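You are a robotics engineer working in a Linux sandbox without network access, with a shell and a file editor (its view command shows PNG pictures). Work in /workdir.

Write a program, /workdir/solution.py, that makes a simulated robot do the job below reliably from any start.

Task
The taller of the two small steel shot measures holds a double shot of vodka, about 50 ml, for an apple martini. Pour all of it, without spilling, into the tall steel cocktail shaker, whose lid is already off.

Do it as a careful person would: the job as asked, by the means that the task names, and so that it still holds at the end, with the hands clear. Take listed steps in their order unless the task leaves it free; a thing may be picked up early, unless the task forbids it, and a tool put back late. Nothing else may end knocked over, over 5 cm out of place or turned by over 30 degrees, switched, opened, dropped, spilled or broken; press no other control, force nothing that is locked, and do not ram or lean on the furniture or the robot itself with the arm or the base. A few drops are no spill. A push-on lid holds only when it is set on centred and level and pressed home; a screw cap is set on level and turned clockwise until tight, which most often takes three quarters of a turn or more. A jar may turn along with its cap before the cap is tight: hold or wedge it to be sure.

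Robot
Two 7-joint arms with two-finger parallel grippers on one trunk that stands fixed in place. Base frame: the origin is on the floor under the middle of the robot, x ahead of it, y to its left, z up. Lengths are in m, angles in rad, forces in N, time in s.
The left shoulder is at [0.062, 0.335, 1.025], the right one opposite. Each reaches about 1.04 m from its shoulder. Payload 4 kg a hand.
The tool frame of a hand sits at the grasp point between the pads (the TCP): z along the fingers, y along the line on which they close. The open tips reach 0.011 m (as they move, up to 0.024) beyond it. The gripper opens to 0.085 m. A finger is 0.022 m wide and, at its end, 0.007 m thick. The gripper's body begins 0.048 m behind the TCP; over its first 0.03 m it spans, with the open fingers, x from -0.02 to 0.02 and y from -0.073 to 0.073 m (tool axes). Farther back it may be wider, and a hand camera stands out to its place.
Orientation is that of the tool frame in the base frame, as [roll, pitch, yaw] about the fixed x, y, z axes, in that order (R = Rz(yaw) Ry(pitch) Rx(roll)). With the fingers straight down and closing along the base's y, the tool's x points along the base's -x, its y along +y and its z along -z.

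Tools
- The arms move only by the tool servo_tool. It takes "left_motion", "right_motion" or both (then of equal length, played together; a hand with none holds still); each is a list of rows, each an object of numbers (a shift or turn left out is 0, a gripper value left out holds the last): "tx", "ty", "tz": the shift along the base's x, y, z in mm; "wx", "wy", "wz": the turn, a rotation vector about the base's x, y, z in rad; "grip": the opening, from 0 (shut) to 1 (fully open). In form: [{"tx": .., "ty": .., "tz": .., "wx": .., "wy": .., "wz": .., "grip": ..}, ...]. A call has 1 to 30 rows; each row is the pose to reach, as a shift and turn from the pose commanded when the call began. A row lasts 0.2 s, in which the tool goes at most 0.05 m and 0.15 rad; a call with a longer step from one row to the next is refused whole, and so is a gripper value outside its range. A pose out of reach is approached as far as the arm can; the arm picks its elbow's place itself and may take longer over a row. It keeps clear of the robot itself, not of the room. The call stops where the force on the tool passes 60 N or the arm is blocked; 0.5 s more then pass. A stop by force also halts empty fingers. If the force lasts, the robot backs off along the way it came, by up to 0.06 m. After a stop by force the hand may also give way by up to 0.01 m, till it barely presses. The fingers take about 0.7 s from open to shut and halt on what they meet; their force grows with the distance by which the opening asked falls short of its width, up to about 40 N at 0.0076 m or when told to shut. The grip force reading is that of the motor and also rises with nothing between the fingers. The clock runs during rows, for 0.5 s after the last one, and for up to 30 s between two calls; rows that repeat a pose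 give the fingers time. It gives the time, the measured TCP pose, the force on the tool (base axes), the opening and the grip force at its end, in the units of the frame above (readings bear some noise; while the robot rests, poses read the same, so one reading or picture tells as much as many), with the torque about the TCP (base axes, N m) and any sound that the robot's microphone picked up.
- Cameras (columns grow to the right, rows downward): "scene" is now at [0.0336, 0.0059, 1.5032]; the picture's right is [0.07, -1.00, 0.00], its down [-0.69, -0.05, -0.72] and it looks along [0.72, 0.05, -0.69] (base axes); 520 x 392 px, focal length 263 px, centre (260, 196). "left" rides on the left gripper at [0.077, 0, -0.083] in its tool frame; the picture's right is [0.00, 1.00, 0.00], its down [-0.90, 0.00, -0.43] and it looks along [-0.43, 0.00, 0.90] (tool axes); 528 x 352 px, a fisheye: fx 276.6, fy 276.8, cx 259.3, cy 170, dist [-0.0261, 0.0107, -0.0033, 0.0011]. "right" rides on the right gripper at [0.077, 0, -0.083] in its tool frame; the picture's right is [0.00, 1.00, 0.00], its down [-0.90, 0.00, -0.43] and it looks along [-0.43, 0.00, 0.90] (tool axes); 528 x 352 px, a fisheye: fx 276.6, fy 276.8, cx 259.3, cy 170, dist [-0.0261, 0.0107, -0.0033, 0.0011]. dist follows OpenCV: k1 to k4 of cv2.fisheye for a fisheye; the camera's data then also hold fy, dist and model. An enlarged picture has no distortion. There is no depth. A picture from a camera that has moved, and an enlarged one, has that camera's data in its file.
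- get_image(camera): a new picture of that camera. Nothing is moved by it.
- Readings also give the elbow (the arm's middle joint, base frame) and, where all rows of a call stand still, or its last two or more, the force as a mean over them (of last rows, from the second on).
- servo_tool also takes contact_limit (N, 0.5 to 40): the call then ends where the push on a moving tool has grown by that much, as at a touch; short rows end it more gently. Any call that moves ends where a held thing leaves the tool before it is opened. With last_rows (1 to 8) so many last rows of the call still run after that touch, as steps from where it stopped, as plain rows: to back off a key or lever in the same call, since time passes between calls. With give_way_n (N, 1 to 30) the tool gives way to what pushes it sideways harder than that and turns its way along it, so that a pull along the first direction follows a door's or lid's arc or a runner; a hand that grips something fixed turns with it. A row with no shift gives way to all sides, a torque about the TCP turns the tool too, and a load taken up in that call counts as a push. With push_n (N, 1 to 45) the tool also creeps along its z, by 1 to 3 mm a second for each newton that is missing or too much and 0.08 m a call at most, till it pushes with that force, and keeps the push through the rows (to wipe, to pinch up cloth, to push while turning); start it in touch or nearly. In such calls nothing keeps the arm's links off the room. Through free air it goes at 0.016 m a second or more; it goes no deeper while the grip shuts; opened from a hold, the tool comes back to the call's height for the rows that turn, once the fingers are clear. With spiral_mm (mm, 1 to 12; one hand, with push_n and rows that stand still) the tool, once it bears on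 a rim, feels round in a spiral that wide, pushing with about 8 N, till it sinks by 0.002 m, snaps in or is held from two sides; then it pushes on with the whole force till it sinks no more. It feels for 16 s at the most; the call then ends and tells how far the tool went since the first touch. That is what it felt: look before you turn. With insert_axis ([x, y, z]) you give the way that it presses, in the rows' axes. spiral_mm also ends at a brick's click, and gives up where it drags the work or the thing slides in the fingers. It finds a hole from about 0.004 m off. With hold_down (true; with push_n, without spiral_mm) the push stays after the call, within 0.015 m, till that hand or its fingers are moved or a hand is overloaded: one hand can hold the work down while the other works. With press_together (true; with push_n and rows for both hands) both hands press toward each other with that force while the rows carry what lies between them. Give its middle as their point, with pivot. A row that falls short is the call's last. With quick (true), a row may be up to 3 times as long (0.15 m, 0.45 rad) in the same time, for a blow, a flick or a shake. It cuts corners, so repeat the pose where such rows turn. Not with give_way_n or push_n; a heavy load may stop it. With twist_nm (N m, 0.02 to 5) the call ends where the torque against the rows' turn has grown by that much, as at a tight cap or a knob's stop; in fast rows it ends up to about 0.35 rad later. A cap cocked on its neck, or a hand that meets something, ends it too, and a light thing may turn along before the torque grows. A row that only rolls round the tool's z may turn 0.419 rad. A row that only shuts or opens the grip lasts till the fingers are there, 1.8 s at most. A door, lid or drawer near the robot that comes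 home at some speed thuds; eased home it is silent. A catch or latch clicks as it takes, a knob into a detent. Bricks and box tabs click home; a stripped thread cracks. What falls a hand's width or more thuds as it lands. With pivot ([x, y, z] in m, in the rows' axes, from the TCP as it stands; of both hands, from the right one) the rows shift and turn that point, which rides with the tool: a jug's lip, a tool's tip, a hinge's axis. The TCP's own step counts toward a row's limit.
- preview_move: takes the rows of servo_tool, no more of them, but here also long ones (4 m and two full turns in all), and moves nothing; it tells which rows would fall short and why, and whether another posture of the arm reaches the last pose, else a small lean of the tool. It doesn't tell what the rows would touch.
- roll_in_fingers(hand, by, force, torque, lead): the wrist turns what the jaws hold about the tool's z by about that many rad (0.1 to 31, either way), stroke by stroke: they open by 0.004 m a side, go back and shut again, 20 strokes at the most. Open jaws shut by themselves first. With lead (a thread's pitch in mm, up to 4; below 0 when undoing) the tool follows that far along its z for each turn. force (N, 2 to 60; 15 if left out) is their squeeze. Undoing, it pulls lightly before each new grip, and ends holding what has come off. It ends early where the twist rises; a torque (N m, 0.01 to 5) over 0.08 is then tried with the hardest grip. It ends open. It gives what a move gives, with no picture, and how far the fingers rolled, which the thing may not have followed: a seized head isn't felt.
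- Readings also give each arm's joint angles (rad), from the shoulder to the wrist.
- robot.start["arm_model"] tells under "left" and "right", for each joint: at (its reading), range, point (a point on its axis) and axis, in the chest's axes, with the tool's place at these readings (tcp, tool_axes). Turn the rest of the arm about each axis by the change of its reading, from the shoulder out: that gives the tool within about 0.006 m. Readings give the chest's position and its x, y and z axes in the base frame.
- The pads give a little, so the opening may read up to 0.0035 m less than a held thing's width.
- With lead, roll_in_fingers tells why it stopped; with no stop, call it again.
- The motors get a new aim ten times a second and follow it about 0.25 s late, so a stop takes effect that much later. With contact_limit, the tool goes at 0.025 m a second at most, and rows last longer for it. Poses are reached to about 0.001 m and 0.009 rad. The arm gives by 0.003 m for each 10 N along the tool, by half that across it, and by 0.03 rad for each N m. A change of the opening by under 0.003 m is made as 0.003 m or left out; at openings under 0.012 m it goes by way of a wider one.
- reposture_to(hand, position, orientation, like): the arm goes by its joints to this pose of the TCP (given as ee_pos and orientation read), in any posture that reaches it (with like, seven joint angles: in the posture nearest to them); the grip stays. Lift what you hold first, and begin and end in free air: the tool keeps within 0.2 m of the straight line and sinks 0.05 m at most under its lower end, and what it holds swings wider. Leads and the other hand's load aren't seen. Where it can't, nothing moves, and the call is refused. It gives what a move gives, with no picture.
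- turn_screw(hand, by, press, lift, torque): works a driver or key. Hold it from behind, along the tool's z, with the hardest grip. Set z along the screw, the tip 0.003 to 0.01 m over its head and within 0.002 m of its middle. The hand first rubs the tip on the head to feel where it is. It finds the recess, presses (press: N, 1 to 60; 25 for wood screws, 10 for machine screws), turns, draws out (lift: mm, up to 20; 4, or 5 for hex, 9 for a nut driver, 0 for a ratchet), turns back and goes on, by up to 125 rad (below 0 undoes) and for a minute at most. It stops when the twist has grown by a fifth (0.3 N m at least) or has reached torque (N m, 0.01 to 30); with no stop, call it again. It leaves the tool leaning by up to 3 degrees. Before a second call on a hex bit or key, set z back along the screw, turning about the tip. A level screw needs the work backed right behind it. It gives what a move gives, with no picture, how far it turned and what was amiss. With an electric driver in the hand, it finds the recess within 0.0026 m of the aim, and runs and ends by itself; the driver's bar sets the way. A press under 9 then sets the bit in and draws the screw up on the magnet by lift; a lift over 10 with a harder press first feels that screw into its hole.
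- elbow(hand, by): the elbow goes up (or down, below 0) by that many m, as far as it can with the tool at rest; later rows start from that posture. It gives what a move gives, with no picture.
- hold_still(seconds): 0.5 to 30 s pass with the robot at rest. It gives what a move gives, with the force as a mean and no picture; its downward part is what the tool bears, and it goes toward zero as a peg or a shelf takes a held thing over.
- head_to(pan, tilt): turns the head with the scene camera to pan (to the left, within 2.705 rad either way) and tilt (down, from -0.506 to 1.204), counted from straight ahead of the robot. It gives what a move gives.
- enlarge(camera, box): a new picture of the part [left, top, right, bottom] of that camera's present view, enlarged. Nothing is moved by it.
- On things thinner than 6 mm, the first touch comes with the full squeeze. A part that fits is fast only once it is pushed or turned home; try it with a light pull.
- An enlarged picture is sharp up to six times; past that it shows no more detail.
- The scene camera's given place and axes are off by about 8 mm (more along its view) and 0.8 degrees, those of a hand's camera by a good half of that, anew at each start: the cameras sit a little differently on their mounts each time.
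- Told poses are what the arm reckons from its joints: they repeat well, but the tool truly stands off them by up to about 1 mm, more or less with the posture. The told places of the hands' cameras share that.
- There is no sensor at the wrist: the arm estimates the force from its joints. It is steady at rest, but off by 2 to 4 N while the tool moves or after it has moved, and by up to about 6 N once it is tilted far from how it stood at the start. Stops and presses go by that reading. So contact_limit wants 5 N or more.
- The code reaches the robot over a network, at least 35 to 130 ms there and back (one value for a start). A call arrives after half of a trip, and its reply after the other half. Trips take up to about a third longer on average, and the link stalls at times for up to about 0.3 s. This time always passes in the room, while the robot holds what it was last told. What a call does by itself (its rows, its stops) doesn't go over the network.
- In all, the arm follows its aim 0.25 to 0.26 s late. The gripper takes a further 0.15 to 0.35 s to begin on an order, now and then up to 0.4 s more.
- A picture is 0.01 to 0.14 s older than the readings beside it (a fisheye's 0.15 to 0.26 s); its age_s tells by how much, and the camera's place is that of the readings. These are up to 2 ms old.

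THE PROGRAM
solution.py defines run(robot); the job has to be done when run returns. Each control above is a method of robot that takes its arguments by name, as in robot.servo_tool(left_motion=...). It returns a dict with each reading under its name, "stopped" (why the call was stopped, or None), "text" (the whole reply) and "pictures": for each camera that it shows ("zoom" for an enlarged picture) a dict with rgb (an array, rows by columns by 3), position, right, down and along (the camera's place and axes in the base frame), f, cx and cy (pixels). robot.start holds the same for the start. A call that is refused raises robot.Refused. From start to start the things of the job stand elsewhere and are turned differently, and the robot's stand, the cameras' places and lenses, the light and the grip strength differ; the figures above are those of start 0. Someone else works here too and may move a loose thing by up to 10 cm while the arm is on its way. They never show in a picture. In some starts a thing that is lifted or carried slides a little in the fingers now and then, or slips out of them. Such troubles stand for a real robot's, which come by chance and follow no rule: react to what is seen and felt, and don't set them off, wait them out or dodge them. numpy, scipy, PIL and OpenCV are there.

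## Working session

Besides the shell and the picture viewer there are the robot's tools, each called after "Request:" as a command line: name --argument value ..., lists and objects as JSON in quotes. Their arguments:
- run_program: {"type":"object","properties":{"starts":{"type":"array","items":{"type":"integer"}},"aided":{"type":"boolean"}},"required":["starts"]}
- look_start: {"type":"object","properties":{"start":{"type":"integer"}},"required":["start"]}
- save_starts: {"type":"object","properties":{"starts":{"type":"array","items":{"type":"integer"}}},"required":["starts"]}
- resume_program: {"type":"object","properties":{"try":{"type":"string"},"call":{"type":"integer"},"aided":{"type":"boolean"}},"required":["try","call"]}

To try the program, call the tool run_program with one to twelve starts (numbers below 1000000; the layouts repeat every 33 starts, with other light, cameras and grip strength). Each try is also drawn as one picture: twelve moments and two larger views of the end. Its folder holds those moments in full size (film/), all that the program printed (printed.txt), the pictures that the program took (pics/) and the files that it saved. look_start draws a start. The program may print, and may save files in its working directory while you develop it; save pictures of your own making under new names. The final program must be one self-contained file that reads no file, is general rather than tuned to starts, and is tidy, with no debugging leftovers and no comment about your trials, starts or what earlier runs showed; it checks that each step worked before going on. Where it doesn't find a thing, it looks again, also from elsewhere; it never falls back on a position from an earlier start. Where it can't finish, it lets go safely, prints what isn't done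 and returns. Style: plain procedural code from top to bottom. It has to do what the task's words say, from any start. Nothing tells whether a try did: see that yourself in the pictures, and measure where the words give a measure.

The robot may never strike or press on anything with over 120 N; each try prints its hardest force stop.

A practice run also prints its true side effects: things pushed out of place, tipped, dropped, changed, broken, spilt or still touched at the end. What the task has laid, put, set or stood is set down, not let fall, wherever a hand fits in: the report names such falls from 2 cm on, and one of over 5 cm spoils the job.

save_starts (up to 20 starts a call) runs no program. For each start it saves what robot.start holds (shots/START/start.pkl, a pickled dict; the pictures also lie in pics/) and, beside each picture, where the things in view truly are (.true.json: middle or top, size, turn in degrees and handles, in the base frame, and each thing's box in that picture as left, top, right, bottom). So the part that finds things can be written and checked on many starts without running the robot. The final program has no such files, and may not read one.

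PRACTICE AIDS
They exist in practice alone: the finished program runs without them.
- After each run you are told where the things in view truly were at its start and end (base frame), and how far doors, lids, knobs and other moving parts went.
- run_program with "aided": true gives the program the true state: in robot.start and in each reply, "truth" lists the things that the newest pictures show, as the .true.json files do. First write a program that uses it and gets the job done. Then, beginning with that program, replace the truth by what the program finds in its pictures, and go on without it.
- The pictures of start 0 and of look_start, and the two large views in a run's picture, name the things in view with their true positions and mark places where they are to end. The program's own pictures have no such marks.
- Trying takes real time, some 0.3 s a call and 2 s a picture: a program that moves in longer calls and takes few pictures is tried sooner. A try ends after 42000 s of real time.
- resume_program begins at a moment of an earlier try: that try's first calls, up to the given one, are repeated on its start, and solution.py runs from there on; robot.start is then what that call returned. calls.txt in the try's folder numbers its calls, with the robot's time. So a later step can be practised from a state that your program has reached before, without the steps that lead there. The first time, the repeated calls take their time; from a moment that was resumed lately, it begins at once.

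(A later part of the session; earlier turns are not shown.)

```bash
cd /workdir && cat src/a_head.py src/b_geom.py src/c_plan.py
```

```text
"""Pour the double shot measure into the open cocktail shaker, then stand the measure back.

Both vessels are found by fitting their outlines to the pictures. One hand takes the measure
from the side, tips it over the shaker in a direction that keeps the stream off the fingers,
and sets it down where it stood. If it slides far in the fingers, it is put back and gripped
anew; if it slips out, it is found again and taken up from there.

Lengths are in m and angles in rad. A tool's pose is (position, rotation). A vessel's place
is (foot, axis): the middle of its foot and the direction from there to its mouth.
"""
import itertools

import cv2
import numpy as np
from scipy import ndimage
from scipy.spatial.transform import Rotation

UP = np.array([0.0, 0.0, 1.0])
HANDS = ("left", "right")
WORKTOP = 0.92

# Height, radii at the mouth and the foot and bulge of the wall; then the share of the outline
# that has to be in view, and the share of that which has to lie on edges of the picture.
MEASURE = {"name": "double measure", "height": 0.076, "mouth": 0.0181, "foot": 0.0184, "belly": 0.0002,
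           "shown": 0.6, "good fit": 0.65}
SHAKER = {"name": "shaker", "height": 0.135, "mouth": 0.0427, "foot": 0.0303, "belly": 0.0015,
          "shown": 0.2, "good fit": 0.55}
SLIPPED_MEASURE = dict(MEASURE, may_lie=True)
# Rings on the measure: height, radius, half of the arc that shows, and number of samples.
RIM_RINGS = ((0.076, 0.0172, 3.0, 24), (0.076, 0.0184, 3.0, 24))
GROOVE_RINGS = ((0.031, 0.0184, 1.0, 12), (0.018, 0.0184, 1.0, 12))
FOOT_RINGS = ((0.0, 0.0184, 1.3, 20),)

FULL_OPENING = 0.085
LOOSE_OPENING = 0.06
PAD = (0.0214, 0.0069, 0.035)
PAD_TIP = 0.009         # of the open pads beyond the TCP
GRIP_HEIGHT = 0.041     # of the pads' middle over the measure's foot
GRIP_AHEAD = 0.008      # of the measure's axis beyond the TCP
MOST_SLIDE = 0.018      # down through the pads, past which the full measure is gripped anew
HOVER_HEIGHT = 0.235    # of the TCP over the worktop, where the arm changes its posture
CARRY_HEIGHT = 0.157    # of the full measure's foot over the worktop, which clears the shaker
LEG = 0.06              # of the way between two looks at the measure while it is carried full
RETURN_GAP = 0.03       # to the worktop and the shaker on the way back
POUR_GAP = 0.010        # between the shaker and anything that moves during the pour
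FULL_TILT = np.radians(116)
EMPTY_TILT = np.radians(105)
HEAD_TILT = 0.65


# ---------------------------------------------------------------- geometry

def unit(v):
    return v / np.maximum(np.linalg.norm(v, axis=-1, keepdims=True), 1e-12)


def turn(vector):
    return Rotation.from_rotvec(vector).as_matrix()


def turn_between(first, second):
    return Rotation.from_matrix(second @ np.swapaxes(first, -1, -2)).as_rotvec()


def bearing(v):
    return np.arctan2(v[1], v[0])


def toward(heading):
    return np.array([np.cos(heading), np.sin(heading), 0])


def apart(a, b):
    """Distance between two points as seen from above."""
    return np.linalg.norm((a - b)[..., :2], axis=-1)


def facing(heading, pitch):
    """Tool rotation with the camera on top and the fingers along a heading, pitched down."""
    return turn(UP * heading) @ turn([0, pitch, 0]) @ np.array([[0, 0, 1.0], [0, -1, 0], [1, 0, 0]])


def upright(place):
    return place[1][2] > 0.5


def on_worktop(place):
    """The nearest place in which the measure stands or lies on the worktop."""
    if upright(place):
        return np.r_[place[0][:2], WORKTOP], UP
    return np.r_[place[0][:2], WORKTOP + MEASURE["foot"]], toward(bearing(place[1]))


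def square_round(middle, span, step):
    """A level grid of points."""
    ticks = np.arange(-span, span, step)
    return middle + np.stack([*np.meshgrid(ticks, ticks), np.zeros((len(ticks), len(ticks)))], -1)


def gap_between(first, second):
    """Distance and angle from one pose to another."""
    return np.linalg.norm(second[0] - first[0]), np.linalg.norm(turn_between(first[1], second[1]))


def way_length(first, second):
    """The distance from one pose to another or, if that is more, how far the turn swings the wrist."""
    return max(np.multiply(gap_between(first, second), [1, 0.33])) + 1e-6


def part_way(first, second, part):
    return first[0] + part * (second[0] - first[0]), turn(part * turn_between(first[1], second[1])) @ first[1]


def paced(poses, speed=0.23, pace=0.3):
    """One pose a row along a path, from rest to rest, within a speed (m/s) and an acceleration (m/s^2)."""
    marks = np.cumsum([0] + [way_length(*pair) for pair in zip(poses, poses[1:])])
    for count in itertools.count(1):
        from_rest = np.minimum(np.arange(count), np.arange(count)[::-1]) + 0.6
        steps = 0.2 * np.minimum(0.2 * pace * from_rest, speed)
        if steps.sum() >= marks[-1]:
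            break
    stations = np.interp(steps.cumsum() / steps.sum() * marks[-1], marks, np.arange(len(poses))) - 1e-9
    return [part_way(poses[int(station)], poses[int(station) + 1], station % 1) for station in stations]


def hand_balls(opening, held=None):
    """Balls (x, y, z, radius; tool frame) that cover the hand, the wrist and a held measure."""
    half = opening / 2
    balls = [(0, 0, -0.078, 0.036), (0.083, 0, -0.096, 0.024), (-0.044, 0, -0.1, 0.025), (-0.044, 0, -0.12, 0.025)]
    balls += [(0, 0, z, 0.048) for z in (-0.12, -0.16, -0.21, -0.26, -0.31)]
    balls += [(0.056, y, -0.153, 0.027) for y in (-0.03, 0, 0.03)]
    for side in (1, -1):
        balls += [(0, side * (half + 0.006), z - 0.2 * opening, 0.014) for z in (0.02, 0.008, -0.004)]
        balls += [(0, side * (half + 0.011), -0.022 - 0.2 * opening, 0.021),
                  (0, side * (half / 2 + 0.034), -0.05, 0.02), (0, side * 0.052, -0.064, 0.022)]
    if held is not None:
        foot, axis = held
        balls += [(*(foot + z * axis), 0.021) for z in np.linspace(0.01, MEASURE["height"] - 0.01, 5)]
    return np.array(balls)


def shaker_gap(centres, radii, shaker):
    """Least distance from balls to the shaker, taken as a solid and given by its foot."""
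    height = centres[..., 2] - shaker[2]
    wall = np.interp(height, [0, SHAKER["height"]], [SHAKER["foot"] + 3 * SHAKER["belly"], SHAKER["mouth"]])
    out, over = apart(centres, shaker) - wall, height - SHAKER["height"]
    return (np.hypot(np.maximum(out, 0), np.maximum(over, 0)) - radii).min(-1)


def hand_gap(pose, balls, shaker):
    return shaker_gap(pose[0] + balls[:, :3] @ pose[1].T, balls[:, 3], shaker)


def worktop_gap(pose, balls):
    return (pose[0][2] + balls[:, :3] @ pose[1][2] - balls[:, 3]).min() - WORKTOP


def just_above(pose, balls, shaker, gap):
    """The pose raised until, from there up, the balls keep a gap to the shaker."""
    rises = np.arange(0, 0.25, 0.001)
    gaps = shaker_gap(pose[0] + balls[:, :3] @ pose[1].T + rises[:, None, None] * UP, balls[:, 3], shaker)
    return pose[0] + np.max(rises[gaps < gap], initial=0) * UP, pose[1]


def gripped(pose, place):
    """The measure's place in the tool frame, called held, once the closing pads have centred and aligned it."""
    axis = unit(place[1] @ pose[1] * [1, 0, 1])
    return (place[0] + GRIP_HEIGHT * place[1] - pose[0]) @ pose[1] * [1, 0, 1] - GRIP_HEIGHT * axis, axis


def holding(held, heading, tilt=0.0, lip=0.0):
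    """Tool rotation that tilts the held measure toward a point of its rim, and that point (tool frame).

    lip counts round the rim from the point farthest from the wrist. The fingers keep the heading.
    """
    foot, axis = held
    ahead = unit(UP - axis[2] * axis)
    outward = np.cos(lip) * ahead + np.sin(lip) * np.cross(axis, ahead)
    up = np.cos(tilt) * axis - np.sin(tilt) * outward
    level = unit(UP - up[2] * up)
    rotation = turn(UP * heading) @ np.array([level, np.cross(up, level), up])
    return rotation, foot + MEASURE["height"] * axis + MEASURE["mouth"] * outward, outward


def resting(held, heading, spot, tilt=0.0):
    """Tool pose at which the held measure stands on a spot or, tilted by a right angle, lies on it."""
    rotation = holding(held, heading, tilt)[0]
    middle = spot + (GRIP_HEIGHT * np.cos(tilt) + MEASURE["foot"] * np.sin(tilt)) * UP
    return middle - rotation @ (held[0] + GRIP_HEIGHT * held[1]), rotation


def approach_poses(place, heading, pitch):
    """Tool poses on the way to the measure: above it, just before it and around it."""
    rotation = facing(heading, pitch)
    around = place[0] + GRIP_HEIGHT * place[1] - GRIP_AHEAD * rotation[:, 2] + (0 if upright(place) else 0.003) * UP
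    before = around - 0.053 * rotation[:, 2] + 0.012 * UP
    above = np.r_[before[:2] - (0.01 if upright(place) else 0.08) * rotation[:2, 2], WORKTOP + HOVER_HEIGHT]
    return [(above, rotation), (before, rotation), (around, rotation)]


def waiting_pose(held, heading, lip, shaker):
    """Tool pose beside the shaker's mouth, from which the hand's camera sees past the measure."""
    return resting(held, heading, shaker - 0.1 * toward(heading + np.sign(lip) * np.pi / 4) + CARRY_HEIGHT * UP)


def pouring_pose(held, heading, lip, shaker, tilt):
    """Tool pose with the measure's lip over the shaker's mouth, as low as the hand allows."""
    rotation, spout, outward = holding(held, heading, tilt, lip)
    way = rotation @ (np.cos(tilt) * outward + np.sin(tilt) * held[1])
    lead = np.interp(np.degrees(tilt), [0, 30, 60, 90], [0.012, 0.012, 0.0, -0.004])
    position = shaker + (SHAKER["height"] + 0.02) * UP + lead * way - rotation @ spout
    return just_above((position, rotation), hand_balls(2 * MEASURE["foot"], held), shaker, POUR_GAP)


def pour_path(pose, held, heading, lip, shaker):
    """Tool poses from a lifted measure to the end of its pour."""
    waiting = waiting_pose(held, heading, lip, shaker)
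    poses = [part_way(pose, waiting, part) for part in (0.2, 0.4, 0.6, 0.8, 1)]
    return poses + [pouring_pose(held, heading, lip, shaker, tilt) for tilt in np.linspace(0, FULL_TILT, 9)]


def return_path(pose, end, held, shaker):
    """Tool poses that bring the held measure over where it is to rest, no higher than needed, and then down."""
    balls = hand_balls(2 * MEASURE["foot"], held)
    poses = [part_way(pose, end, part) for part in np.linspace(0, 1, 16)]
    heights = [just_above((position + (RETURN_GAP - worktop_gap((position, rotation), balls)) * UP, rotation),
                          balls, shaker, RETURN_GAP)[0][2] for position, rotation in poses]
    heights = np.maximum.accumulate(heights[::-1])[::-1]
    heights = itertools.accumulate([heights[0], *heights], lambda last, needed: max(last - 0.03, needed))
    return [(np.r_[position[:2], z], rotation) for (position, rotation), z in zip(poses, heights)] + [end]


# ---------------------------------------------------------------- arm model and planning

def arm_at(start, hand, joints):
    """TCP positions, tool rotations, joint points and joint axes for rows of joint angles."""
    model = start["arm_model"][hand]
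    joints = np.atleast_2d(joints)
    rotation = np.tile(np.transpose(start["chest axes"]), (len(joints), 1, 1))
    shift = np.tile(start["chest position"], (len(joints), 1))
    points, axes = [], []
    for k in range(7):
        points.append(rotation @ model["point"][k] + shift)
        axes.append(rotation @ model["axis"][k])
        rotation = turn(axes[k] * (joints[:, k:k + 1] - model["at"][k])) @ rotation
        shift = points[k] - rotation @ model["point"][k]
    tool = rotation @ np.transpose(model["tool_axes"])
    return rotation @ model["tcp"] + shift, tool, np.stack(points, 1), np.stack(axes, 1)


def arm_toward(start, hand, joints, positions, rotations, rounds):
    """Damped least-squares steps toward one pose for each row of joints; also what each still misses."""
    low, high = np.transpose(start["arm_model"][hand]["range"])
    for _ in range(rounds):
        position, tool, points, axes = arm_at(start, hand, joints)
        miss = np.hstack([positions - position, 0.3 * turn_between(tool, rotations)])
        slope = np.concatenate([np.cross(axes, position[:, None] - points), 0.3 * axes], 2)
        off_limits = -0.06 * ((2 * joints - low - high) / (high - low)) ** 9
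        wanted = miss[..., None] - slope.transpose(0, 2, 1) @ off_limits[..., None]
        damped = slope.transpose(0, 2, 1) @ slope + 1e-4 * np.eye(6)
        step = off_limits + (slope @ np.linalg.solve(damped, wanted))[..., 0]
        joints = np.clip(joints + step / np.maximum(1, np.abs(step).max(1, keepdims=True) / 0.4), low, high)
    return joints, np.linalg.norm(miss, axis=1), points


def folded(start, hand, direction):
    """Joint angles with the hand high, close to its shoulder and on the given side of it."""
    return np.array([direction * start["arm_model"][hand]["axis"][0][2], 0, 0, 1.25, 0, 1.7, 0])


def shoulder_of(start, hand):
    return np.array(start["chest position"]) + start["arm_model"][hand]["point"][1]


def to_wrist(start, hand, pose):
    """From the shoulder to the middle of the wrist, with the tool at a pose."""
    model = start["arm_model"][hand]
    hand_length = np.linalg.norm(np.subtract(model["tcp"], model["point"][5]))
    return pose[0] - hand_length * pose[1][:, 2] - shoulder_of(start, hand)


def within_reach(start, hand, pose):
    links = np.diff(np.array(start["arm_model"][hand]["point"])[[1, 3, 5]], axis=0)
    return np.linalg.norm(to_wrist(start, hand, pose)) < np.linalg.norm(links, axis=1).sum()


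def trace(job, hand, joints, paths):
    """Follow one path of poses from each row of joints: the cost (infinite if it fails) and the last joints."""
    low, high = np.transpose(job["start"]["arm_model"][hand]["range"])
    worst, travel = np.zeros(len(paths)), np.zeros(len(paths))
    for poses in zip(*paths):
        after, miss, points = arm_toward(job["start"], hand, joints, *map(np.array, zip(*poses)), 6)
        step = np.abs(after - joints).max(1)
        room = np.minimum(after - low, high - after).min(1)
        forearm = np.linspace(points[:, 3], points[:, 5], 6, axis=1)
        fails = ((miss > 0.005) | (shaker_gap(forearm, 0.055, job["shaker"]) < 0.03)
                 | (forearm[..., 2].min(1) < WORKTOP + 0.08))
        strain = (4 * np.maximum(0.35 - room, 0) + 3 * np.maximum(0.75 - after[:, 3], 0)
                  + 3 * np.maximum(0.35 - np.abs(after[:, 5]), 0)
                  + 10 * np.maximum(WORKTOP + 0.28 - points[:, 3, 2], 0)
                  + 5 * ((room < 0.03) | (step > 0.9) | (apart(forearm, np.zeros(3)).min(1) < 0.2)))
        worst = np.maximum(worst, np.where(fails, np.inf, strain))
        travel += step ** 2
        joints = after
    return worst + 0.5 * travel, joints


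def ranked(job, hand, plans):
    """Those plans whose path the arm can follow from their joints, the cheapest first."""
    if not plans:
        return []
    costs, ends = trace(job, hand, np.array([plan["joints"] for plan in plans]), [plan["path"] for plan in plans])
    plans = [dict(plan, cost=plan["cost"] + cost, last_joints=end) for plan, cost, end in zip(plans, costs, ends)]
    return sorted((plan for plan in plans if plan["cost"] < np.inf), key=lambda plan: plan["cost"])


def pour_plans(job, hand, joints, pose, held):
    """Ways to pour from a pose with the measure in the hand."""
    straight = bearing(job["shaker"] - shoulder_of(job["start"], hand))
    ways = itertools.product(straight + np.radians(np.arange(-72, 73, 12)), np.radians([40, -40, 55, -55, 70, -70]))
    return ranked(job, hand, [{"heading": heading, "lip": lip, "cost": 3 * abs(lip), "joints": joints,
                               "path": pour_path(pose, held, heading, lip, job["shaker"])} for heading, lip in ways])


def return_plans(job, hand, joints, pose, held):
    """Ways to stand the held measure in its place or, failing that, to lay it behind that for a better grip."""
    shaker, balls, plans = job["shaker"], hand_balls(LOOSE_OPENING), []
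    outward = bearing(job["home"] - shoulder_of(job["start"], hand))
    tilts = [0] if job["vodka"] == "in the measure" else [0, np.pi / 2]
    for heading, tilt in itertools.product(outward + np.radians(np.arange(-180, 180, 12)), tilts):
        spot = job["home"] + (0.04 if tilt else 0) * toward(bearing(job["home"]))
        spot = spot + max((0.13 if tilt else 0.075) - apart(spot, shaker), 0) * unit(spot - shaker)
        end = resting(held, heading, spot, tilt)
        gap = min(hand_gap((end[0] + rise * UP, end[1]), balls, shaker) for rise in (0, 0.04, 0.08, 0.12))
        if gap > 0.006 and worktop_gap(end, balls[balls[:, 2] < -0.06]) > 0 and within_reach(job["start"], hand, end):
            cost = 60 * max(0.04 - gap, 0) + (45 + 15 * toward(outward) @ end[1] @ held[1] if tilt else 0)
            plans.append({"heading": heading, "spot": spot, "tilt": tilt, "cost": cost, "joints": joints,
                          "path": return_path(pose, end, held, shaker)})
    return ranked(job, hand, plans)


def grip_choices(place):
    """Heading, pitch, cost and a first guess at the wrist's joints for each way to grip the measure."""
    if upright(place):
        return [(bearing(place[0]) + aside, pitch, 0.5 * aside ** 2 + 3 * pitch, (0, -0.6, 0))
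                for aside in np.radians(np.arange(-90, 91, 10)) for pitch in np.radians([20, 32])]
    return [(bearing(end * place[1]) + skew, pitch, 12 * skew ** 2, (0, 0.9, roll))
            for end in (1, -1) for skew in (0, 0.25, -0.25, 0.5, -0.5)
            for pitch in np.radians([32, 45, 65, 110, 125]) for roll in (-1.5, 1.5)]


def grip_plans(job, hand):
    """Ways to take the measure with a hand and lift it."""
    start, balls, plans = job["start"], hand_balls(FULL_OPENING), []
    for heading, pitch, cost, wrist in grip_choices(job["measure"]):
        above, before, around = approach_poses(job["measure"], heading, pitch)
        lifted = (around[0] + (CARRY_HEIGHT if job["vodka"] == "in the measure" else RETURN_GAP) * UP, around[1])
        path = [part_way(*pair, part) for pair in ((above, before), (around, lifted)) for part in np.linspace(0, 1, 5)]
        gap = min(hand_gap(pose, balls, job["shaker"]) for pose in path)
        if gap > 0.008:
            swing = folded(start, hand, bearing(to_wrist(start, hand, above)))[0]
            plans.append({"hand": hand, "heading": heading, "pitch": pitch, "cost": cost + 60 * max(0.045 - gap, 0),
                          "path": path, "held": gripped(around, job["measure"]),
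                          "joints": [swing, 0.4, 0, 1.9, *wrist]})
    if not plans:
        return []
    firsts = map(np.array, zip(*[plan["path"][0] for plan in plans]))
    postures, _, _ = arm_toward(start, hand, np.array([plan["joints"] for plan in plans]), *firsts, 30)
    return ranked(job, hand, [dict(plan, joints=joints) for plan, joints in zip(plans, postures)])


def whole_plans(job):
    """Grips of either hand, each with the ways to go on from it, the cheapest first."""
    onward_plans = pour_plans if job["vodka"] == "in the measure" else return_plans
    plans = []
    for hand in HANDS:
        for plan in grip_plans(job, hand)[:6 if upright(job["measure"]) else 24]:
            onward = onward_plans(job, hand, plan["last_joints"], plan["path"][-1], plan["held"])
            if onward:
                plans.append(dict(plan, cost=plan["cost"] + onward[0]["cost"], onward=onward))
    return sorted(plans, key=lambda plan: plan["cost"])
```

```bash
cd /workdir && cat src/e_move.py src/f_look.py
```

```text
# ---------------------------------------------------------------- moving

def pose_of(job, hand=None):
    """The measured pose of a hand, by default the working one."""
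    readings, hand = job["readings"], hand or job["hand"]
    return np.array(readings[hand + "_ee_pos"]), Rotation.from_euler("xyz", readings[hand + "_orientation"]).as_matrix()


def rows_for(job, poses):
    """The poses as the argument of servo_tool or preview_move."""
    position, rotation = pose_of(job)
    rows = [np.r_[1000 * (pose[0] - position), turn_between(rotation, pose[1])].tolist() for pose in poses]
    return {job["hand"] + "_motion": [dict(zip(("tx", "ty", "tz", "wx", "wy", "wz"), row)) for row in rows]}


def reachable(job, poses):
    return "fall short" not in job["robot"].preview_move(**rows_for(job, poses))["text"]


def play(job, poses, **options):
    """Go through poses, one a row; tells whether the tool came to the last."""
    for first in range(0, len(poses), 30):
        job["readings"] = job["robot"].servo_tool(**rows_for(job, poses[first:first + 30]), **options)
        if job["readings"]["stopped"]:
            return False
    return np.all(np.less(gap_between(pose_of(job), poses[-1]), [0.005, 0.04]))


def glide(job, *poses, **limits):
    """Take the working hand smoothly through poses; tells whether it came to the last."""
    return play(job, paced([pose_of(job), *poses], **limits))


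def set_fingers(job, openings):
    rows = [{"grip": float(opening / FULL_OPENING)} for opening in openings]
    job["readings"] = job["robot"].servo_tool(**{job["hand"] + "_motion": rows})


def wait(job, seconds):
    job["readings"] = job["robot"].hold_still(seconds=seconds)


def take_posture(job, hand, joints):
    """Bring an empty arm into a posture; tells whether it got there."""
    position, rotation, _, _ = arm_at(job["start"], hand, joints)
    try:
        job["readings"] = job["robot"].reposture_to(
            hand=hand, position=position[0].tolist(), like=joints.tolist(),
            orientation=Rotation.from_matrix(rotation[0]).as_euler("xyz").tolist())
    except job["robot"].Refused:
        return False
    return np.linalg.norm(pose_of(job, hand)[0] - position[0]) < 0.01


def fold(job, hand, direction):
    """Draw an empty hand up to its shoulder, then swing the arm to a direction."""
    out = pose_of(job, hand)[0] - shoulder_of(job["start"], hand)
    if np.linalg.norm(out[:2]) > 0.45 or out[2] < 0.2:
        take_posture(job, hand, folded(job["start"], hand, bearing(out)))
    return take_posture(job, hand, folded(job["start"], hand, direction))


def park(job, hand):
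    """Fold an arm to its own side, out of the head's view and of the other arm's way."""
    return fold(job, hand, 1.5 if hand == "left" else -1.6)


# ---------------------------------------------------------------- looking

def corrected(job, camera, picture):
    if camera not in job["offsets"]:
        return picture
    return dict(picture, position=picture["position"] + pose_of(job, camera)[1] @ job["offsets"][camera])


def whole_view(job, camera):
    picture = job["robot"].get_image(camera=camera)["pictures"][camera]
    if camera == "scene":
        job["scene"] = picture
    return corrected(job, camera, picture)


def camera_now(job, camera):
    """The data of a camera where it now is, without a new picture."""
    if camera == "scene":
        return job["scene"]
    picture = job["start"]["pictures"][camera]
    then, now = pose_of({"readings": job["start"]}, camera), pose_of(job, camera)
    rotation = now[1] @ then[1].T
    axes = {name: rotation @ picture[name] for name in ("right", "down", "along")}
    return corrected(job, camera, dict(picture, position=now[0] + rotation @ (picture["position"] - then[0]), **axes))


def cover_of(job, camera):
    """Balls (base frame) on the parts of the arms and a held measure that may hide something from a camera."""
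    cover = []
    for hand in HANDS:
        position, rotation = pose_of(job, hand)
        balls = hand_balls(job["readings"][hand + "_opening"], job["held"] if hand == job["hand"] else None)
        balls = balls[balls[:, 2] > -0.08] if hand == camera else balls
        cover.append(np.c_[position + balls[:, :3] @ rotation.T, balls[:, 3]])
        joints = arm_at(job["start"], hand, job["readings"][hand + "_joint angles"])[2][0]
        links = np.linspace(joints[[1, 3]], joints[[3, 5]], 9).reshape(-1, 3)
        cover.append(np.c_[links, np.full(len(links), 0.06)])
    if job["held"] is not None:
        foot, axis = carried_place(job)
        cover.append(np.r_[foot + MEASURE["height"] * axis, MEASURE["mouth"] + 0.003])
    return np.vstack(cover)


def in_sight(job, camera, vessel, place):
    """Whether enough of the mouth of a vessel at this place would show to a camera."""
    view = camera_now(job, camera)
    points, _, parts = outline(vessel, *place, view["position"])
    shown = in_frame(view, project(view, points)) & ~behind_balls(view["position"], points, cover_of(job, camera))
    return shown[parts == "mouth"].mean() > 0.35


def close_view(job, camera, vessel, place, margin):
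    """An enlarged picture of a vessel's place and a margin round it."""
    view = camera_now(job, camera)
    size = np.array(view["rgb"].shape[1::-1])
    pixels = np.clip(project(view, outline(vessel, *place, view["position"])[0]), 0, size)
    half = np.ptp(pixels, axis=0).max() / 2 + margin * view["f"] / np.linalg.norm(place[0] - view["position"])
    half = np.clip(half, 33, size[1] / 2)
    middle = np.clip((pixels.min(0) + pixels.max(0)) / 2, half, size - half)
    box = np.r_[middle - half, middle + half].round().astype(int).tolist()
    return corrected(job, camera, job["robot"].enlarge(camera=camera, box=box)["pictures"]["zoom"])


def seen_at(job, camera, vessel, place, margin):
    """The vessel's place if a close look shows it within a margin of this one, else None."""
    picture = close_view(job, camera, vessel, place, margin)
    quality, best = vessels_in(picture, vessel, place, margin, cover_of(job, camera), 4)[0]
    return best if quality >= vessel["good fit"] else None


def seen_near(job, camera, vessel, guess, span):
    """The vessel's place if it shows within a span of a guess and a close look bears that out, else None."""
    for quality, place in vessels_in(whole_view(job, camera), vessel, guess, span, cover_of(job, camera), 20)[:3]:
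        place = seen_at(job, camera, vessel, place, 0.02) if quality > 0.42 else None
        if place is not None:
            return place
    return None


def turn_head(job, pan):
    if np.abs(np.subtract(job["readings"]["head pan, tilt"], [pan, HEAD_TILT])).max() > 0.02:
        job["readings"] = job["robot"].head_to(pan=float(pan), tilt=HEAD_TILT)


def search(job, vessel):
    """Look for a vessel all over the worktop: with the head, turning it, then with the hands' cameras."""
    first = job["start"]["head pan, tilt"][0]
    for pan in first + np.array([0, -0.55, 0.55, -1.1, 1.1]):
        turn_head(job, pan)
        place = seen_near(job, "scene", vessel, (0.7 * toward(pan) + WORKTOP * UP, UP), 0.55)
        if place is not None:
            return place
    for hand in HANDS:
        for direction in first + np.array([0, -0.6, 0.6]):
            if take_posture(job, hand, folded(job["start"], hand, direction) - [0, 0, 0, 0, 0, 0.8, 0]):
                ahead = pose_of(job, hand)[0] + 0.1 * toward(direction)
                place = seen_near(job, hand, vessel, (np.r_[ahead[:2], WORKTOP], UP), 0.45)
                if place is not None:
                    break
        park(job, hand)
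        if place is not None:
            return place
    raise RuntimeError(f"the {vessel['name']} is nowhere to be seen")


def look_again(job, vessel, place, cameras):
    """Where a vessel now is that was last seen at a place; None if none of the cameras shows it."""
    for camera in cameras:
        if camera == "scene" and abs(bearing(place[0]) - job["readings"]["head pan, tilt"][0]) > 0.45:
            turn_head(job, bearing(place[0]))
            whole_view(job, camera)
        found = seen_at(job, camera, vessel, place, 0.035) if in_sight(job, camera, vessel, place) else None
        found = found or seen_near(job, camera, vessel, place, 0.3 if vessel.get("may_lie") else 0.16)
        if found:
            return found
    return None


def calibrate(job):
    """Learn where the working hand's camera really sits, if that is still unknown."""
    hand = job["hand"]
    if hand not in job["offsets"]:
        offset = camera_offset(whole_view(job, hand), pose_of(job), job["readings"][hand + "_opening"])
        if offset is not None:
            job["offsets"][hand] = offset


def carried_place(job):
    """The held measure's place in the base frame."""
    position, rotation = pose_of(job)
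    return position + rotation @ job["held"][0], rotation @ job["held"][1]


def feels_measure(job):
    return abs(job["readings"][job["hand"] + "_opening"] - 2 * MEASURE["foot"]) < 0.0045


def still_held(job):
    """Feel whether the measure is in the fingers; note how it now lies there, or else where it left them."""
    if job["held"] is None:
        return False
    if not feels_measure(job):
        print("The measure slipped out of the fingers.")
        job["fell full"] |= job["vodka"] == "in the measure"
        job["measure"], job["held"] = (np.r_[pose_of(job)[0][:2], WORKTOP], UP), None
        return False
    foot, axis = job["held"]
    picture = close_view(job, job["hand"], MEASURE, carried_place(job), 0.02)
    new_foot, new_axis = held_in(picture, pose_of(job), job["held"]) or job["held"]
    shift = new_foot - foot + GRIP_HEIGHT * (new_axis - axis)
    if np.linalg.norm(new_axis - axis) > 0.025:
        job["held"] = new_foot, new_axis
    elif np.linalg.norm(shift) > 0.002:
        job["held"] = foot + shift, axis
    return True


def firmly_held(job):
    """Whether the measure is in the fingers and hasn't slid so far that it is unsafe to go on."""
    if not still_held(job):
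        return False
    foot, axis = job["held"]
    return (GRIP_AHEAD * UP - foot) @ axis < GRIP_HEIGHT + MOST_SLIDE
```

```bash
cd /workdir && cat src/g_job.py; cat dev/wrap.py
```

```text
# ---------------------------------------------------------------- the job

def follow_shaker(job, cameras):
    """Look where the shaker stands now; tells whether it was seen."""
    place = look_again(job, SHAKER, (job["shaker"], UP), cameras)
    if place is not None:
        job["shaker"] = place[0]
    return place is not None


def follow_measure(job, leeway):
    """Look where the measure is now; tells whether that is within a leeway of where it was."""
    foot, axis = job["measure"]
    place = look_again(job, MEASURE if upright(job["measure"]) else SLIPPED_MEASURE, job["measure"], [job["hand"]])
    if place is None:
        return False
    job["measure"] = place
    return apart(place[0], foot) < leeway and place[1] @ axis > 0.98


def find_measure(job):
    """Look for the measure after the hand has left it, from near by or else with the arm out of the way."""
    place = look_again(job, SLIPPED_MEASURE, job["measure"], [job["hand"], "scene"])
    if place is None:
        park(job, job["hand"])
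        place = search(job, SLIPPED_MEASURE)
    if not upright(place) and job["vodka"] == "in the measure":
        job["vodka"] = "spilt"
        job.setdefault("home", job["measure"][0])
    job["measure"] = place


def hover(job):
    """Bring the better suited hand above the measure, posed so that what follows is within reach."""
    start = job["start"]
    for plan in whole_plans(job)[:8]:
        hand = plan["hand"]
        if job["hand"] not in (None, hand):
            park(job, job["hand"])
        job["hand"] = hand
        if np.abs(plan["joints"] - job["readings"][hand + "_joint angles"]).max() > 0.8:
            fold(job, hand, bearing(plan["path"][0][0] - shoulder_of(start, hand)))
        if take_posture(job, hand, plan["joints"]):
            if any(reachable(job, plan["path"] + way["path"]) for way in plan["onward"][:4]):
                return plan
    raise RuntimeError("neither arm can take the measure in a way that serves")


def clear_hand(job):
    """Take the empty hand up over the top of the shaker, then a little back for a better view, and open it."""
    position, rotation = pose_of(job)
    above = np.r_[position[:2], max(position[2], WORKTOP + HOVER_HEIGHT)]
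    glide(job, (above, rotation), (above - 0.06 * rotation[:, 2] * [1, 1, 0], rotation))
    set_fingers(job, [FULL_OPENING])


def reach_around(job, plan):
    """Bring the open fingers round the measure, looking at every stage; False if things have moved."""
    balls = hand_balls(FULL_OPENING)
    calibrate(job)
    if not follow_measure(job, 0.05):
        return False
    for stage, part in ((0, 0.45), (0, 1), (1, 1)):
        if apart(job["shaker"], pose_of(job)[0]) < 0.35:
            follow_shaker(job, [job["hand"], "scene"])
        poses = approach_poses(job["measure"], plan["heading"], plan["pitch"])
        target = part_way(poses[stage], poses[stage + 1], part)
        way = [part_way(pose_of(job), target, share) for share in (0.25, 0.5, 0.75, 1)]
        if min(hand_gap(pose, balls, job["shaker"]) for pose in way) < 0.004 or not glide(job, target):
            return False
        calibrate(job)
        if not follow_measure(job, 0.02):
            return False
    for _ in range(2):
        target = approach_poses(job["measure"], plan["heading"], plan["pitch"])[2]
        if np.all(np.abs((target[0] - pose_of(job)[0]) @ target[1]) < [0.003, 0.0008, 0.003]):
            break
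        if not (glide(job, target) and follow_measure(job, 0.005)):
            return False
    return True


def take_measure(job):
    """Close the fingers on the measure, in small steps so as not to jolt it; tells whether they hold it."""
    if not reach_around(job, hover(job)):
        return False
    width = 2 * MEASURE["foot"]
    set_fingers(job, width + np.array([0.035, 0.022, 0.0099]))
    for step in (0.0066, 0.0033, 0.0, -0.0033, -0.0066, -0.0099):
        set_fingers(job, [width + step])
    if not feels_measure(job):
        set_fingers(job, [FULL_OPENING])
        return False
    job["held"] = gripped(pose_of(job), job["measure"])
    job.setdefault("home", np.r_[job["measure"][0][:2], WORKTOP])
    return True


def carry(job, target):
    """Take the hand to a pose, looking at the measure on the way; tells whether it got there firmly held."""
    start = pose_of(job)
    for part in np.linspace(0, 1, int(way_length(start, target) / LEG) + 2)[1:]:
        arrived = glide(job, part_way(start, target, part))
        if not (firmly_held(job) and arrived):
            return False
    return True


def lift(job, height):
    position, rotation = pose_of(job)
    return carry(job, (position + height * UP, rotation))


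def choose(job, planner):
    """The best of a planner's ways that the arm can reach from where it is, or None."""
    joints = np.array(job["readings"][job["hand"] + "_joint angles"])
    for way in planner(job, job["hand"], joints, pose_of(job), job["held"])[:16]:
        if reachable(job, way["path"]):
            return way
    return None


def carry_to_shaker(job):
    """See the shaker from close by and bring the measure over its mouth; gives the way to pour, or None."""
    hand = job["hand"]
    follow_shaker(job, [camera for camera in (hand, "scene") if in_sight(job, camera, SHAKER, (job["shaker"], UP))])
    for _ in range(5):
        way, expected = choose(job, pour_plans), job["shaker"]
        if not (way and carry(job, waiting_pose(job["held"], way["heading"], way["lip"], expected))):
            return None
        if not follow_shaker(job, [hand]):
            position, rotation = pose_of(job)
            if not (carry(job, (position - 0.1 * rotation[:, 2], rotation)) and follow_shaker(job, [hand, "scene"])):
                return None
        elif apart(job["shaker"], expected) < 0.05:
            if not carry(job, pouring_pose(job["held"], way["heading"], way["lip"], job["shaker"], 0)):
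                return None
            # The hand now hides a shaker that stands in its place.
            seen = seen_near(job, hand, SHAKER, (job["shaker"], UP), 0.1)
            if not seen or apart(seen[0], job["shaker"]) < 0.012:
                return way
            job["shaker"] = seen[0]
    return None


def tilt_of(job):
    return np.arccos(np.clip(carried_place(job)[1][2], -1, 1))


def tilt_through(job, way, first, last):
    """Bring the measure over the shaker and take it from one tilt to another."""
    tilts = np.linspace(first, last, int(abs(last - first) / 0.07) + 2)
    poses = [pouring_pose(job["held"], way["heading"], way["lip"], job["shaker"], tilt) for tilt in tilts]
    return play(job, paced([pose_of(job), poses[0]]) + paced(poses))


def pour(job, way):
    """Tip the measure out, let it drain, see that it hangs mouth down over the shaker, and right it."""
    tilt = 0
    for _ in range(3):
        tilt_through(job, way, tilt, FULL_TILT)
        wait(job, 2.5)
        if not still_held(job):
            job["vodka"] = "spilt"
            return
        tilt = tilt_of(job)
        if tilt > EMPTY_TILT:
            job["vodka"] = "in the shaker"
            break
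    tilt_through(job, way, tilt, 0)
    still_held(job)


def let_go(job):
    set_fingers(job, [0.034, 0.038, 0.042, 0.05, LOOSE_OPENING])
    job["measure"], job["held"] = on_worktop(carried_place(job)), None


def put_back(job):
    """Take the held measure to where it stood, feel for the worktop and let go."""
    way = choose(job, return_plans)
    if way is None:
        raise RuntimeError("the measure's place is out of reach")
    glide(job, *way["path"][:-1], speed=0.23 if job["vodka"] == "in the measure" else 0.12)
    if not still_held(job):
        return
    glide(job, resting(job["held"], way["heading"], way["spot"] + 0.012 * UP, way["tilt"]))
    if not still_held(job):
        return
    play(job, [resting(job["held"], way["heading"], way["spot"] + height * UP, way["tilt"])
               for height in np.arange(0.009, -0.016, -0.0015)], contact_limit=6)
    let_go(job)


def set_down_here(job):
    """Lower the held measure onto the worktop beside the shaker, let go and draw the hand away."""
    position, rotation = pose_of(job)
    balls, away = hand_balls(LOOSE_OPENING, job["held"]), unit(job["home"] - job["shaker"])
    drop = worktop_gap((position, rotation), balls) * UP
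    while min(hand_gap((position - part * drop, rotation), balls, job["shaker"]) for part in (0.3, 0.6, 1)) < 0.01:
        position = position + 0.01 * away
    if glide(job, (position, rotation)):
        play(job, paced([pose_of(job), (position - drop - 0.025 * UP, rotation)], 0.025), contact_limit=6)
        let_go(job)
        clear_hand(job)


def in_its_place(job):
    return upright(job["measure"]) and apart(job["measure"][0], job["home"]) < 0.04


def work(job):
    """Take up the measure until it has been emptied and stands in its place."""
    for hand in HANDS:
        park(job, hand)
    job["measure"] = search(job, MEASURE)
    job["shaker"] = search(job, SHAKER)[0]
    for _ in range(12):
        if take_measure(job):
            if job["vodka"] == "in the measure":
                way = lift(job, CARRY_HEIGHT) and carry_to_shaker(job)
                if way:
                    pour(job, way)
            else:
                lift(job, RETURN_GAP)
            if job["held"] is not None:
                put_back(job)
            wait(job, 1.0)
        clear_hand(job)
        find_measure(job)
        if job["vodka"] != "in the measure" and in_its_place(job):
            return
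        if not follow_shaker(job, [job["hand"], "scene"]):
            park(job, job["hand"])
            job["shaker"] = search(job, SHAKER)[0]
    raise RuntimeError("the hand gets no lasting hold on the measure")


def run(robot):
    job = {"robot": robot, "start": robot.start, "readings": robot.start, "scene": robot.start["pictures"]["scene"],
           "offsets": {}, "hand": None, "held": None, "vodka": "in the measure", "fell full": False}
    try:
        work(job)
    except (RuntimeError, robot.Refused) as trouble:
        print(f"Not done: {trouble}.")
        if job["held"] is not None:
            set_down_here(job)
        if "home" in job and not in_its_place(job):
            print("Not done: the measure doesn't stand in its place.")
    if job["vodka"] != "in the shaker":
        print(f"Not done: the vodka is {job['vodka']}.")
    elif job["fell full"]:
        print("Poured, but some of the vodka may have been spilt when the measure slipped.")
    else:
        print("Poured: the vodka is in the shaker.")


# ---- development logging
import pickle as _pk, time as _tm, traceback as _tb
np.set_printoptions(precision=4, suppress=True, linewidth=220)
_LOG = []; _S = {"T": {}, "n": 0}
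class _Proxy:
    def __init__(s, r): s._r = r; s.start = r.start; s.Refused = r.Refused; _S["last"] = r.start
    def __getattr__(s, name):
        def f(**kw):
            _S["n"] += 1
            try: r = getattr(s._r, name)(**kw)
            except s.Refused as e:
                print("  #%d %s REFUSED %s" % (_S["n"], name, e)); raise
            for t in r.get("truth") or []:
                if t["name"] in ("double shot measure", "cocktail shaker"):
                    o = _S["T"].get(t["name"])
                    if o and (np.linalg.norm(np.subtract(o["centre"], t["centre"])) > .004) and (t["name"][0] == "c" or not _S.get("job", {}).get("held")):
                        print("  MOVED", t["name"], o["centre"], t["centre"], "at call", _S["n"])
                    _S["T"][t["name"]] = t
            if "time" in r:
                _S["last"] = r
                h = kw.get("hand") or ("left" if "left_motion" in kw else "right" if "right_motion" in kw else _S.get("job", {}).get("hand") or "left")
                m = _S["T"].get("double shot measure"); rel = ""
                if m:
                    p, R = pose_of({"readings": r}, h); d = (np.array(m["centre"]) - p) @ R * 1000
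                    if np.linalg.norm(d) < 300: rel = "cup %s tilt %s" % (d.round(1), m["tilt"])
                print("  #%d %s[%d] t=%.1f %s %s q=%s open %.4f F%s %s %s %s" % (_S["n"], name, len(kw.get(h + "_motion", [])), r["time"], h, r[h + "_ee_pos"], np.round(r[h + "_joint angles"], 2).tolist(), r[h + "_opening"], r[h + "_force"], rel, r["stopped"] or "", [(k, v) for k, v in r.items() if "reach" in k or "sound" in k or "heard" in k] or ""))
            elif name == "preview_move": print("  #%d preview" % _S["n"], r["text"][:200])
            if r.get("pictures"):
                job = _S.get("job", {})
                _LOG.append(dict(n=_S["n"], name=name, kw=kw, truth=dict(_S["T"]), stage=list(_S.get("stack", [])), hand=job.get("hand"), held=job.get("held"), offsets=dict(job.get("offsets", {})), measure=job.get("measure"), shaker=job.get("shaker"),
                                 readings={k: v for k, v in _S["last"].items() if k not in ("pictures", "arm_model", "text")}))
            return r
        return f
def _trace(name, show):
    g = globals()[name]
    def f(*a, **k):
        if isinstance(a[0], dict) and "robot" in a[0]: _S["job"] = a[0]
        _S.setdefault("stack", []).append(name)
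        try: r = g(*a, **k)
        finally: _S["stack"].pop()
        s = show(a, r)
        if not isinstance(s, str) or s: print(name, s)
        return r
    globals()[name] = f
def _err(v, pl):
    t = _S["T"].get("cocktail shaker" if v is SHAKER else "double shot measure")
    if pl is None: return "None"
    c = pl[0] + v["height"] / 2 * pl[1]
    return "%s" % c[:2] + ("" if upright(pl) else " LYING %.0f" % np.degrees(bearing(pl[1]))) + (" err %s" % ((c[:2] - t["centre"][:2]) * 1000).round(1) if t else "")
_trace("vessels_in", lambda a, r: "#%d %s %s" % (_S["n"], a[1]["name"], [round(float(q), 2) for q, f in r[:3]]))
_trace("seen_at", lambda a, r: "%s %s %s" % (a[1], a[2]["name"], _err(a[2], r)))
_trace("camera_offset", lambda a, r: r)
_trace("held_in", lambda a, r: "" if r else "NONE")
_trace("still_held", lambda a, r: r and "c %s tilt %.1f" % (((a[0]["held"][0] + .038 * a[0]["held"][1]) * 1000).round(1), np.degrees(tilt_of(a[0]))))
_trace("hover", lambda a, r: r and "%s cost %.2f head %.0f pitch %.0f" % (r["hand"], r["cost"], *np.degrees([r["heading"], r["pitch"]])))
_trace("choose", lambda a, r: r and "%s cost %.1f" % ({k: round(np.degrees(r[k])) for k in ("heading", "lip", "tilt") if k in r}, r["cost"]))
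for _n in ("take_measure", "pour", "put_back"): _trace(_n, lambda a, r: r)
_run = run
def _inspect(job):
    hand = job["hand"]
    if hand is None or job["held"] is not None: return
    _S["stack"] = ["inspect"]
    h = bearing(job["shaker"] - shoulder_of(job["start"], hand))
    R = facing(h, np.radians(35)); p = job["shaker"] + UP * 0.2 + 0.0 * R[:, 2]
    q, miss, _ = arm_toward(job["start"], hand, np.array([[folded(job["start"], hand, h)[0], .4, 0, 1.5, 0, 0.2, 0]]), p, R[None], 40)
    place, rot = pose_of(job)
    if reachable(job, [part_way((place, rot), (p, R), f) for f in (.25, .5, .75, 1)]): glide(job, (p, R))
    else: glide(job, (p + 0.02 * unit(rot[:, 2] * [1, 1, 0]), rot))
    close_view(job, hand, SHAKER, (job["shaker"], UP), 0.06)
_put_back = put_back
def put_back(job):
    if INSPECT != 2 or _S.get("dropped") or job["vodka"] != "in the shaker": return _put_back(job)
    _S["dropped"] = True; rng = np.random.default_rng(); way = choose(job, return_plans); held = job["held"]
    for _ in range(40):
        spot = job["home"] + rng.uniform(0, .6) * (job["shaker"] - job["home"]) + 0.05 * toward(bearing(job["home"])) + np.r_[rng.normal(0, .01, 2), 0]
        if apart(spot, job["shaker"]) < .13: continue
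        lip = rng.uniform(-np.pi, np.pi); R = holding(held, way["heading"], np.radians(46), lip)[0]; b = hand_balls(0.06, held)
        end = (spot - R @ held[0], R); end = (end[0] - (worktop_gap(end, b) - .001) * UP, R)
        path = return_path(pose_of(job), end, held, job["shaker"])
        if hand_gap(end, b, job["shaker"]) > .02 and reachable(job, path):
            glide(job, *path); set_fingers(job, [.045, .06]); print("TEST DROP lip %.0f" % np.degrees(lip)); still_held(job); return
    return _put_back(job)
_hover, _choose = hover, choose
def _shift():
    rng = np.random.default_rng(); return rng.uniform(.05, .1) * toward(rng.uniform(-np.pi, np.pi))
def hover(job):
    if INSPECT == 3 and not _S.get("staleM"):
        _S["staleM"] = True; d = _shift(); print("TEST stale measure", d); job["measure"] = job["measure"][0] + d, job["measure"][1]
    return _hover(job)
def choose(job, planner):
    if INSPECT == 3 and not _S.get("staleS"):
        _S["staleS"] = True; d = _shift(); print("TEST stale shaker", d); job["shaker"] = job["shaker"] + d
    return _choose(job, planner)
def run(robot):
    t = _tm.time()
    try:
        _run(_Proxy(robot))
        if INSPECT == 1: _inspect(_S["job"])
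    except Exception:
        print("CRASH", _tb.format_exc())
    finally:
        _pk.dump(_LOG, open("log.pkl", "wb")); print("real time %.0f" % (_tm.time() - t))
        print(" " * 2500)
```

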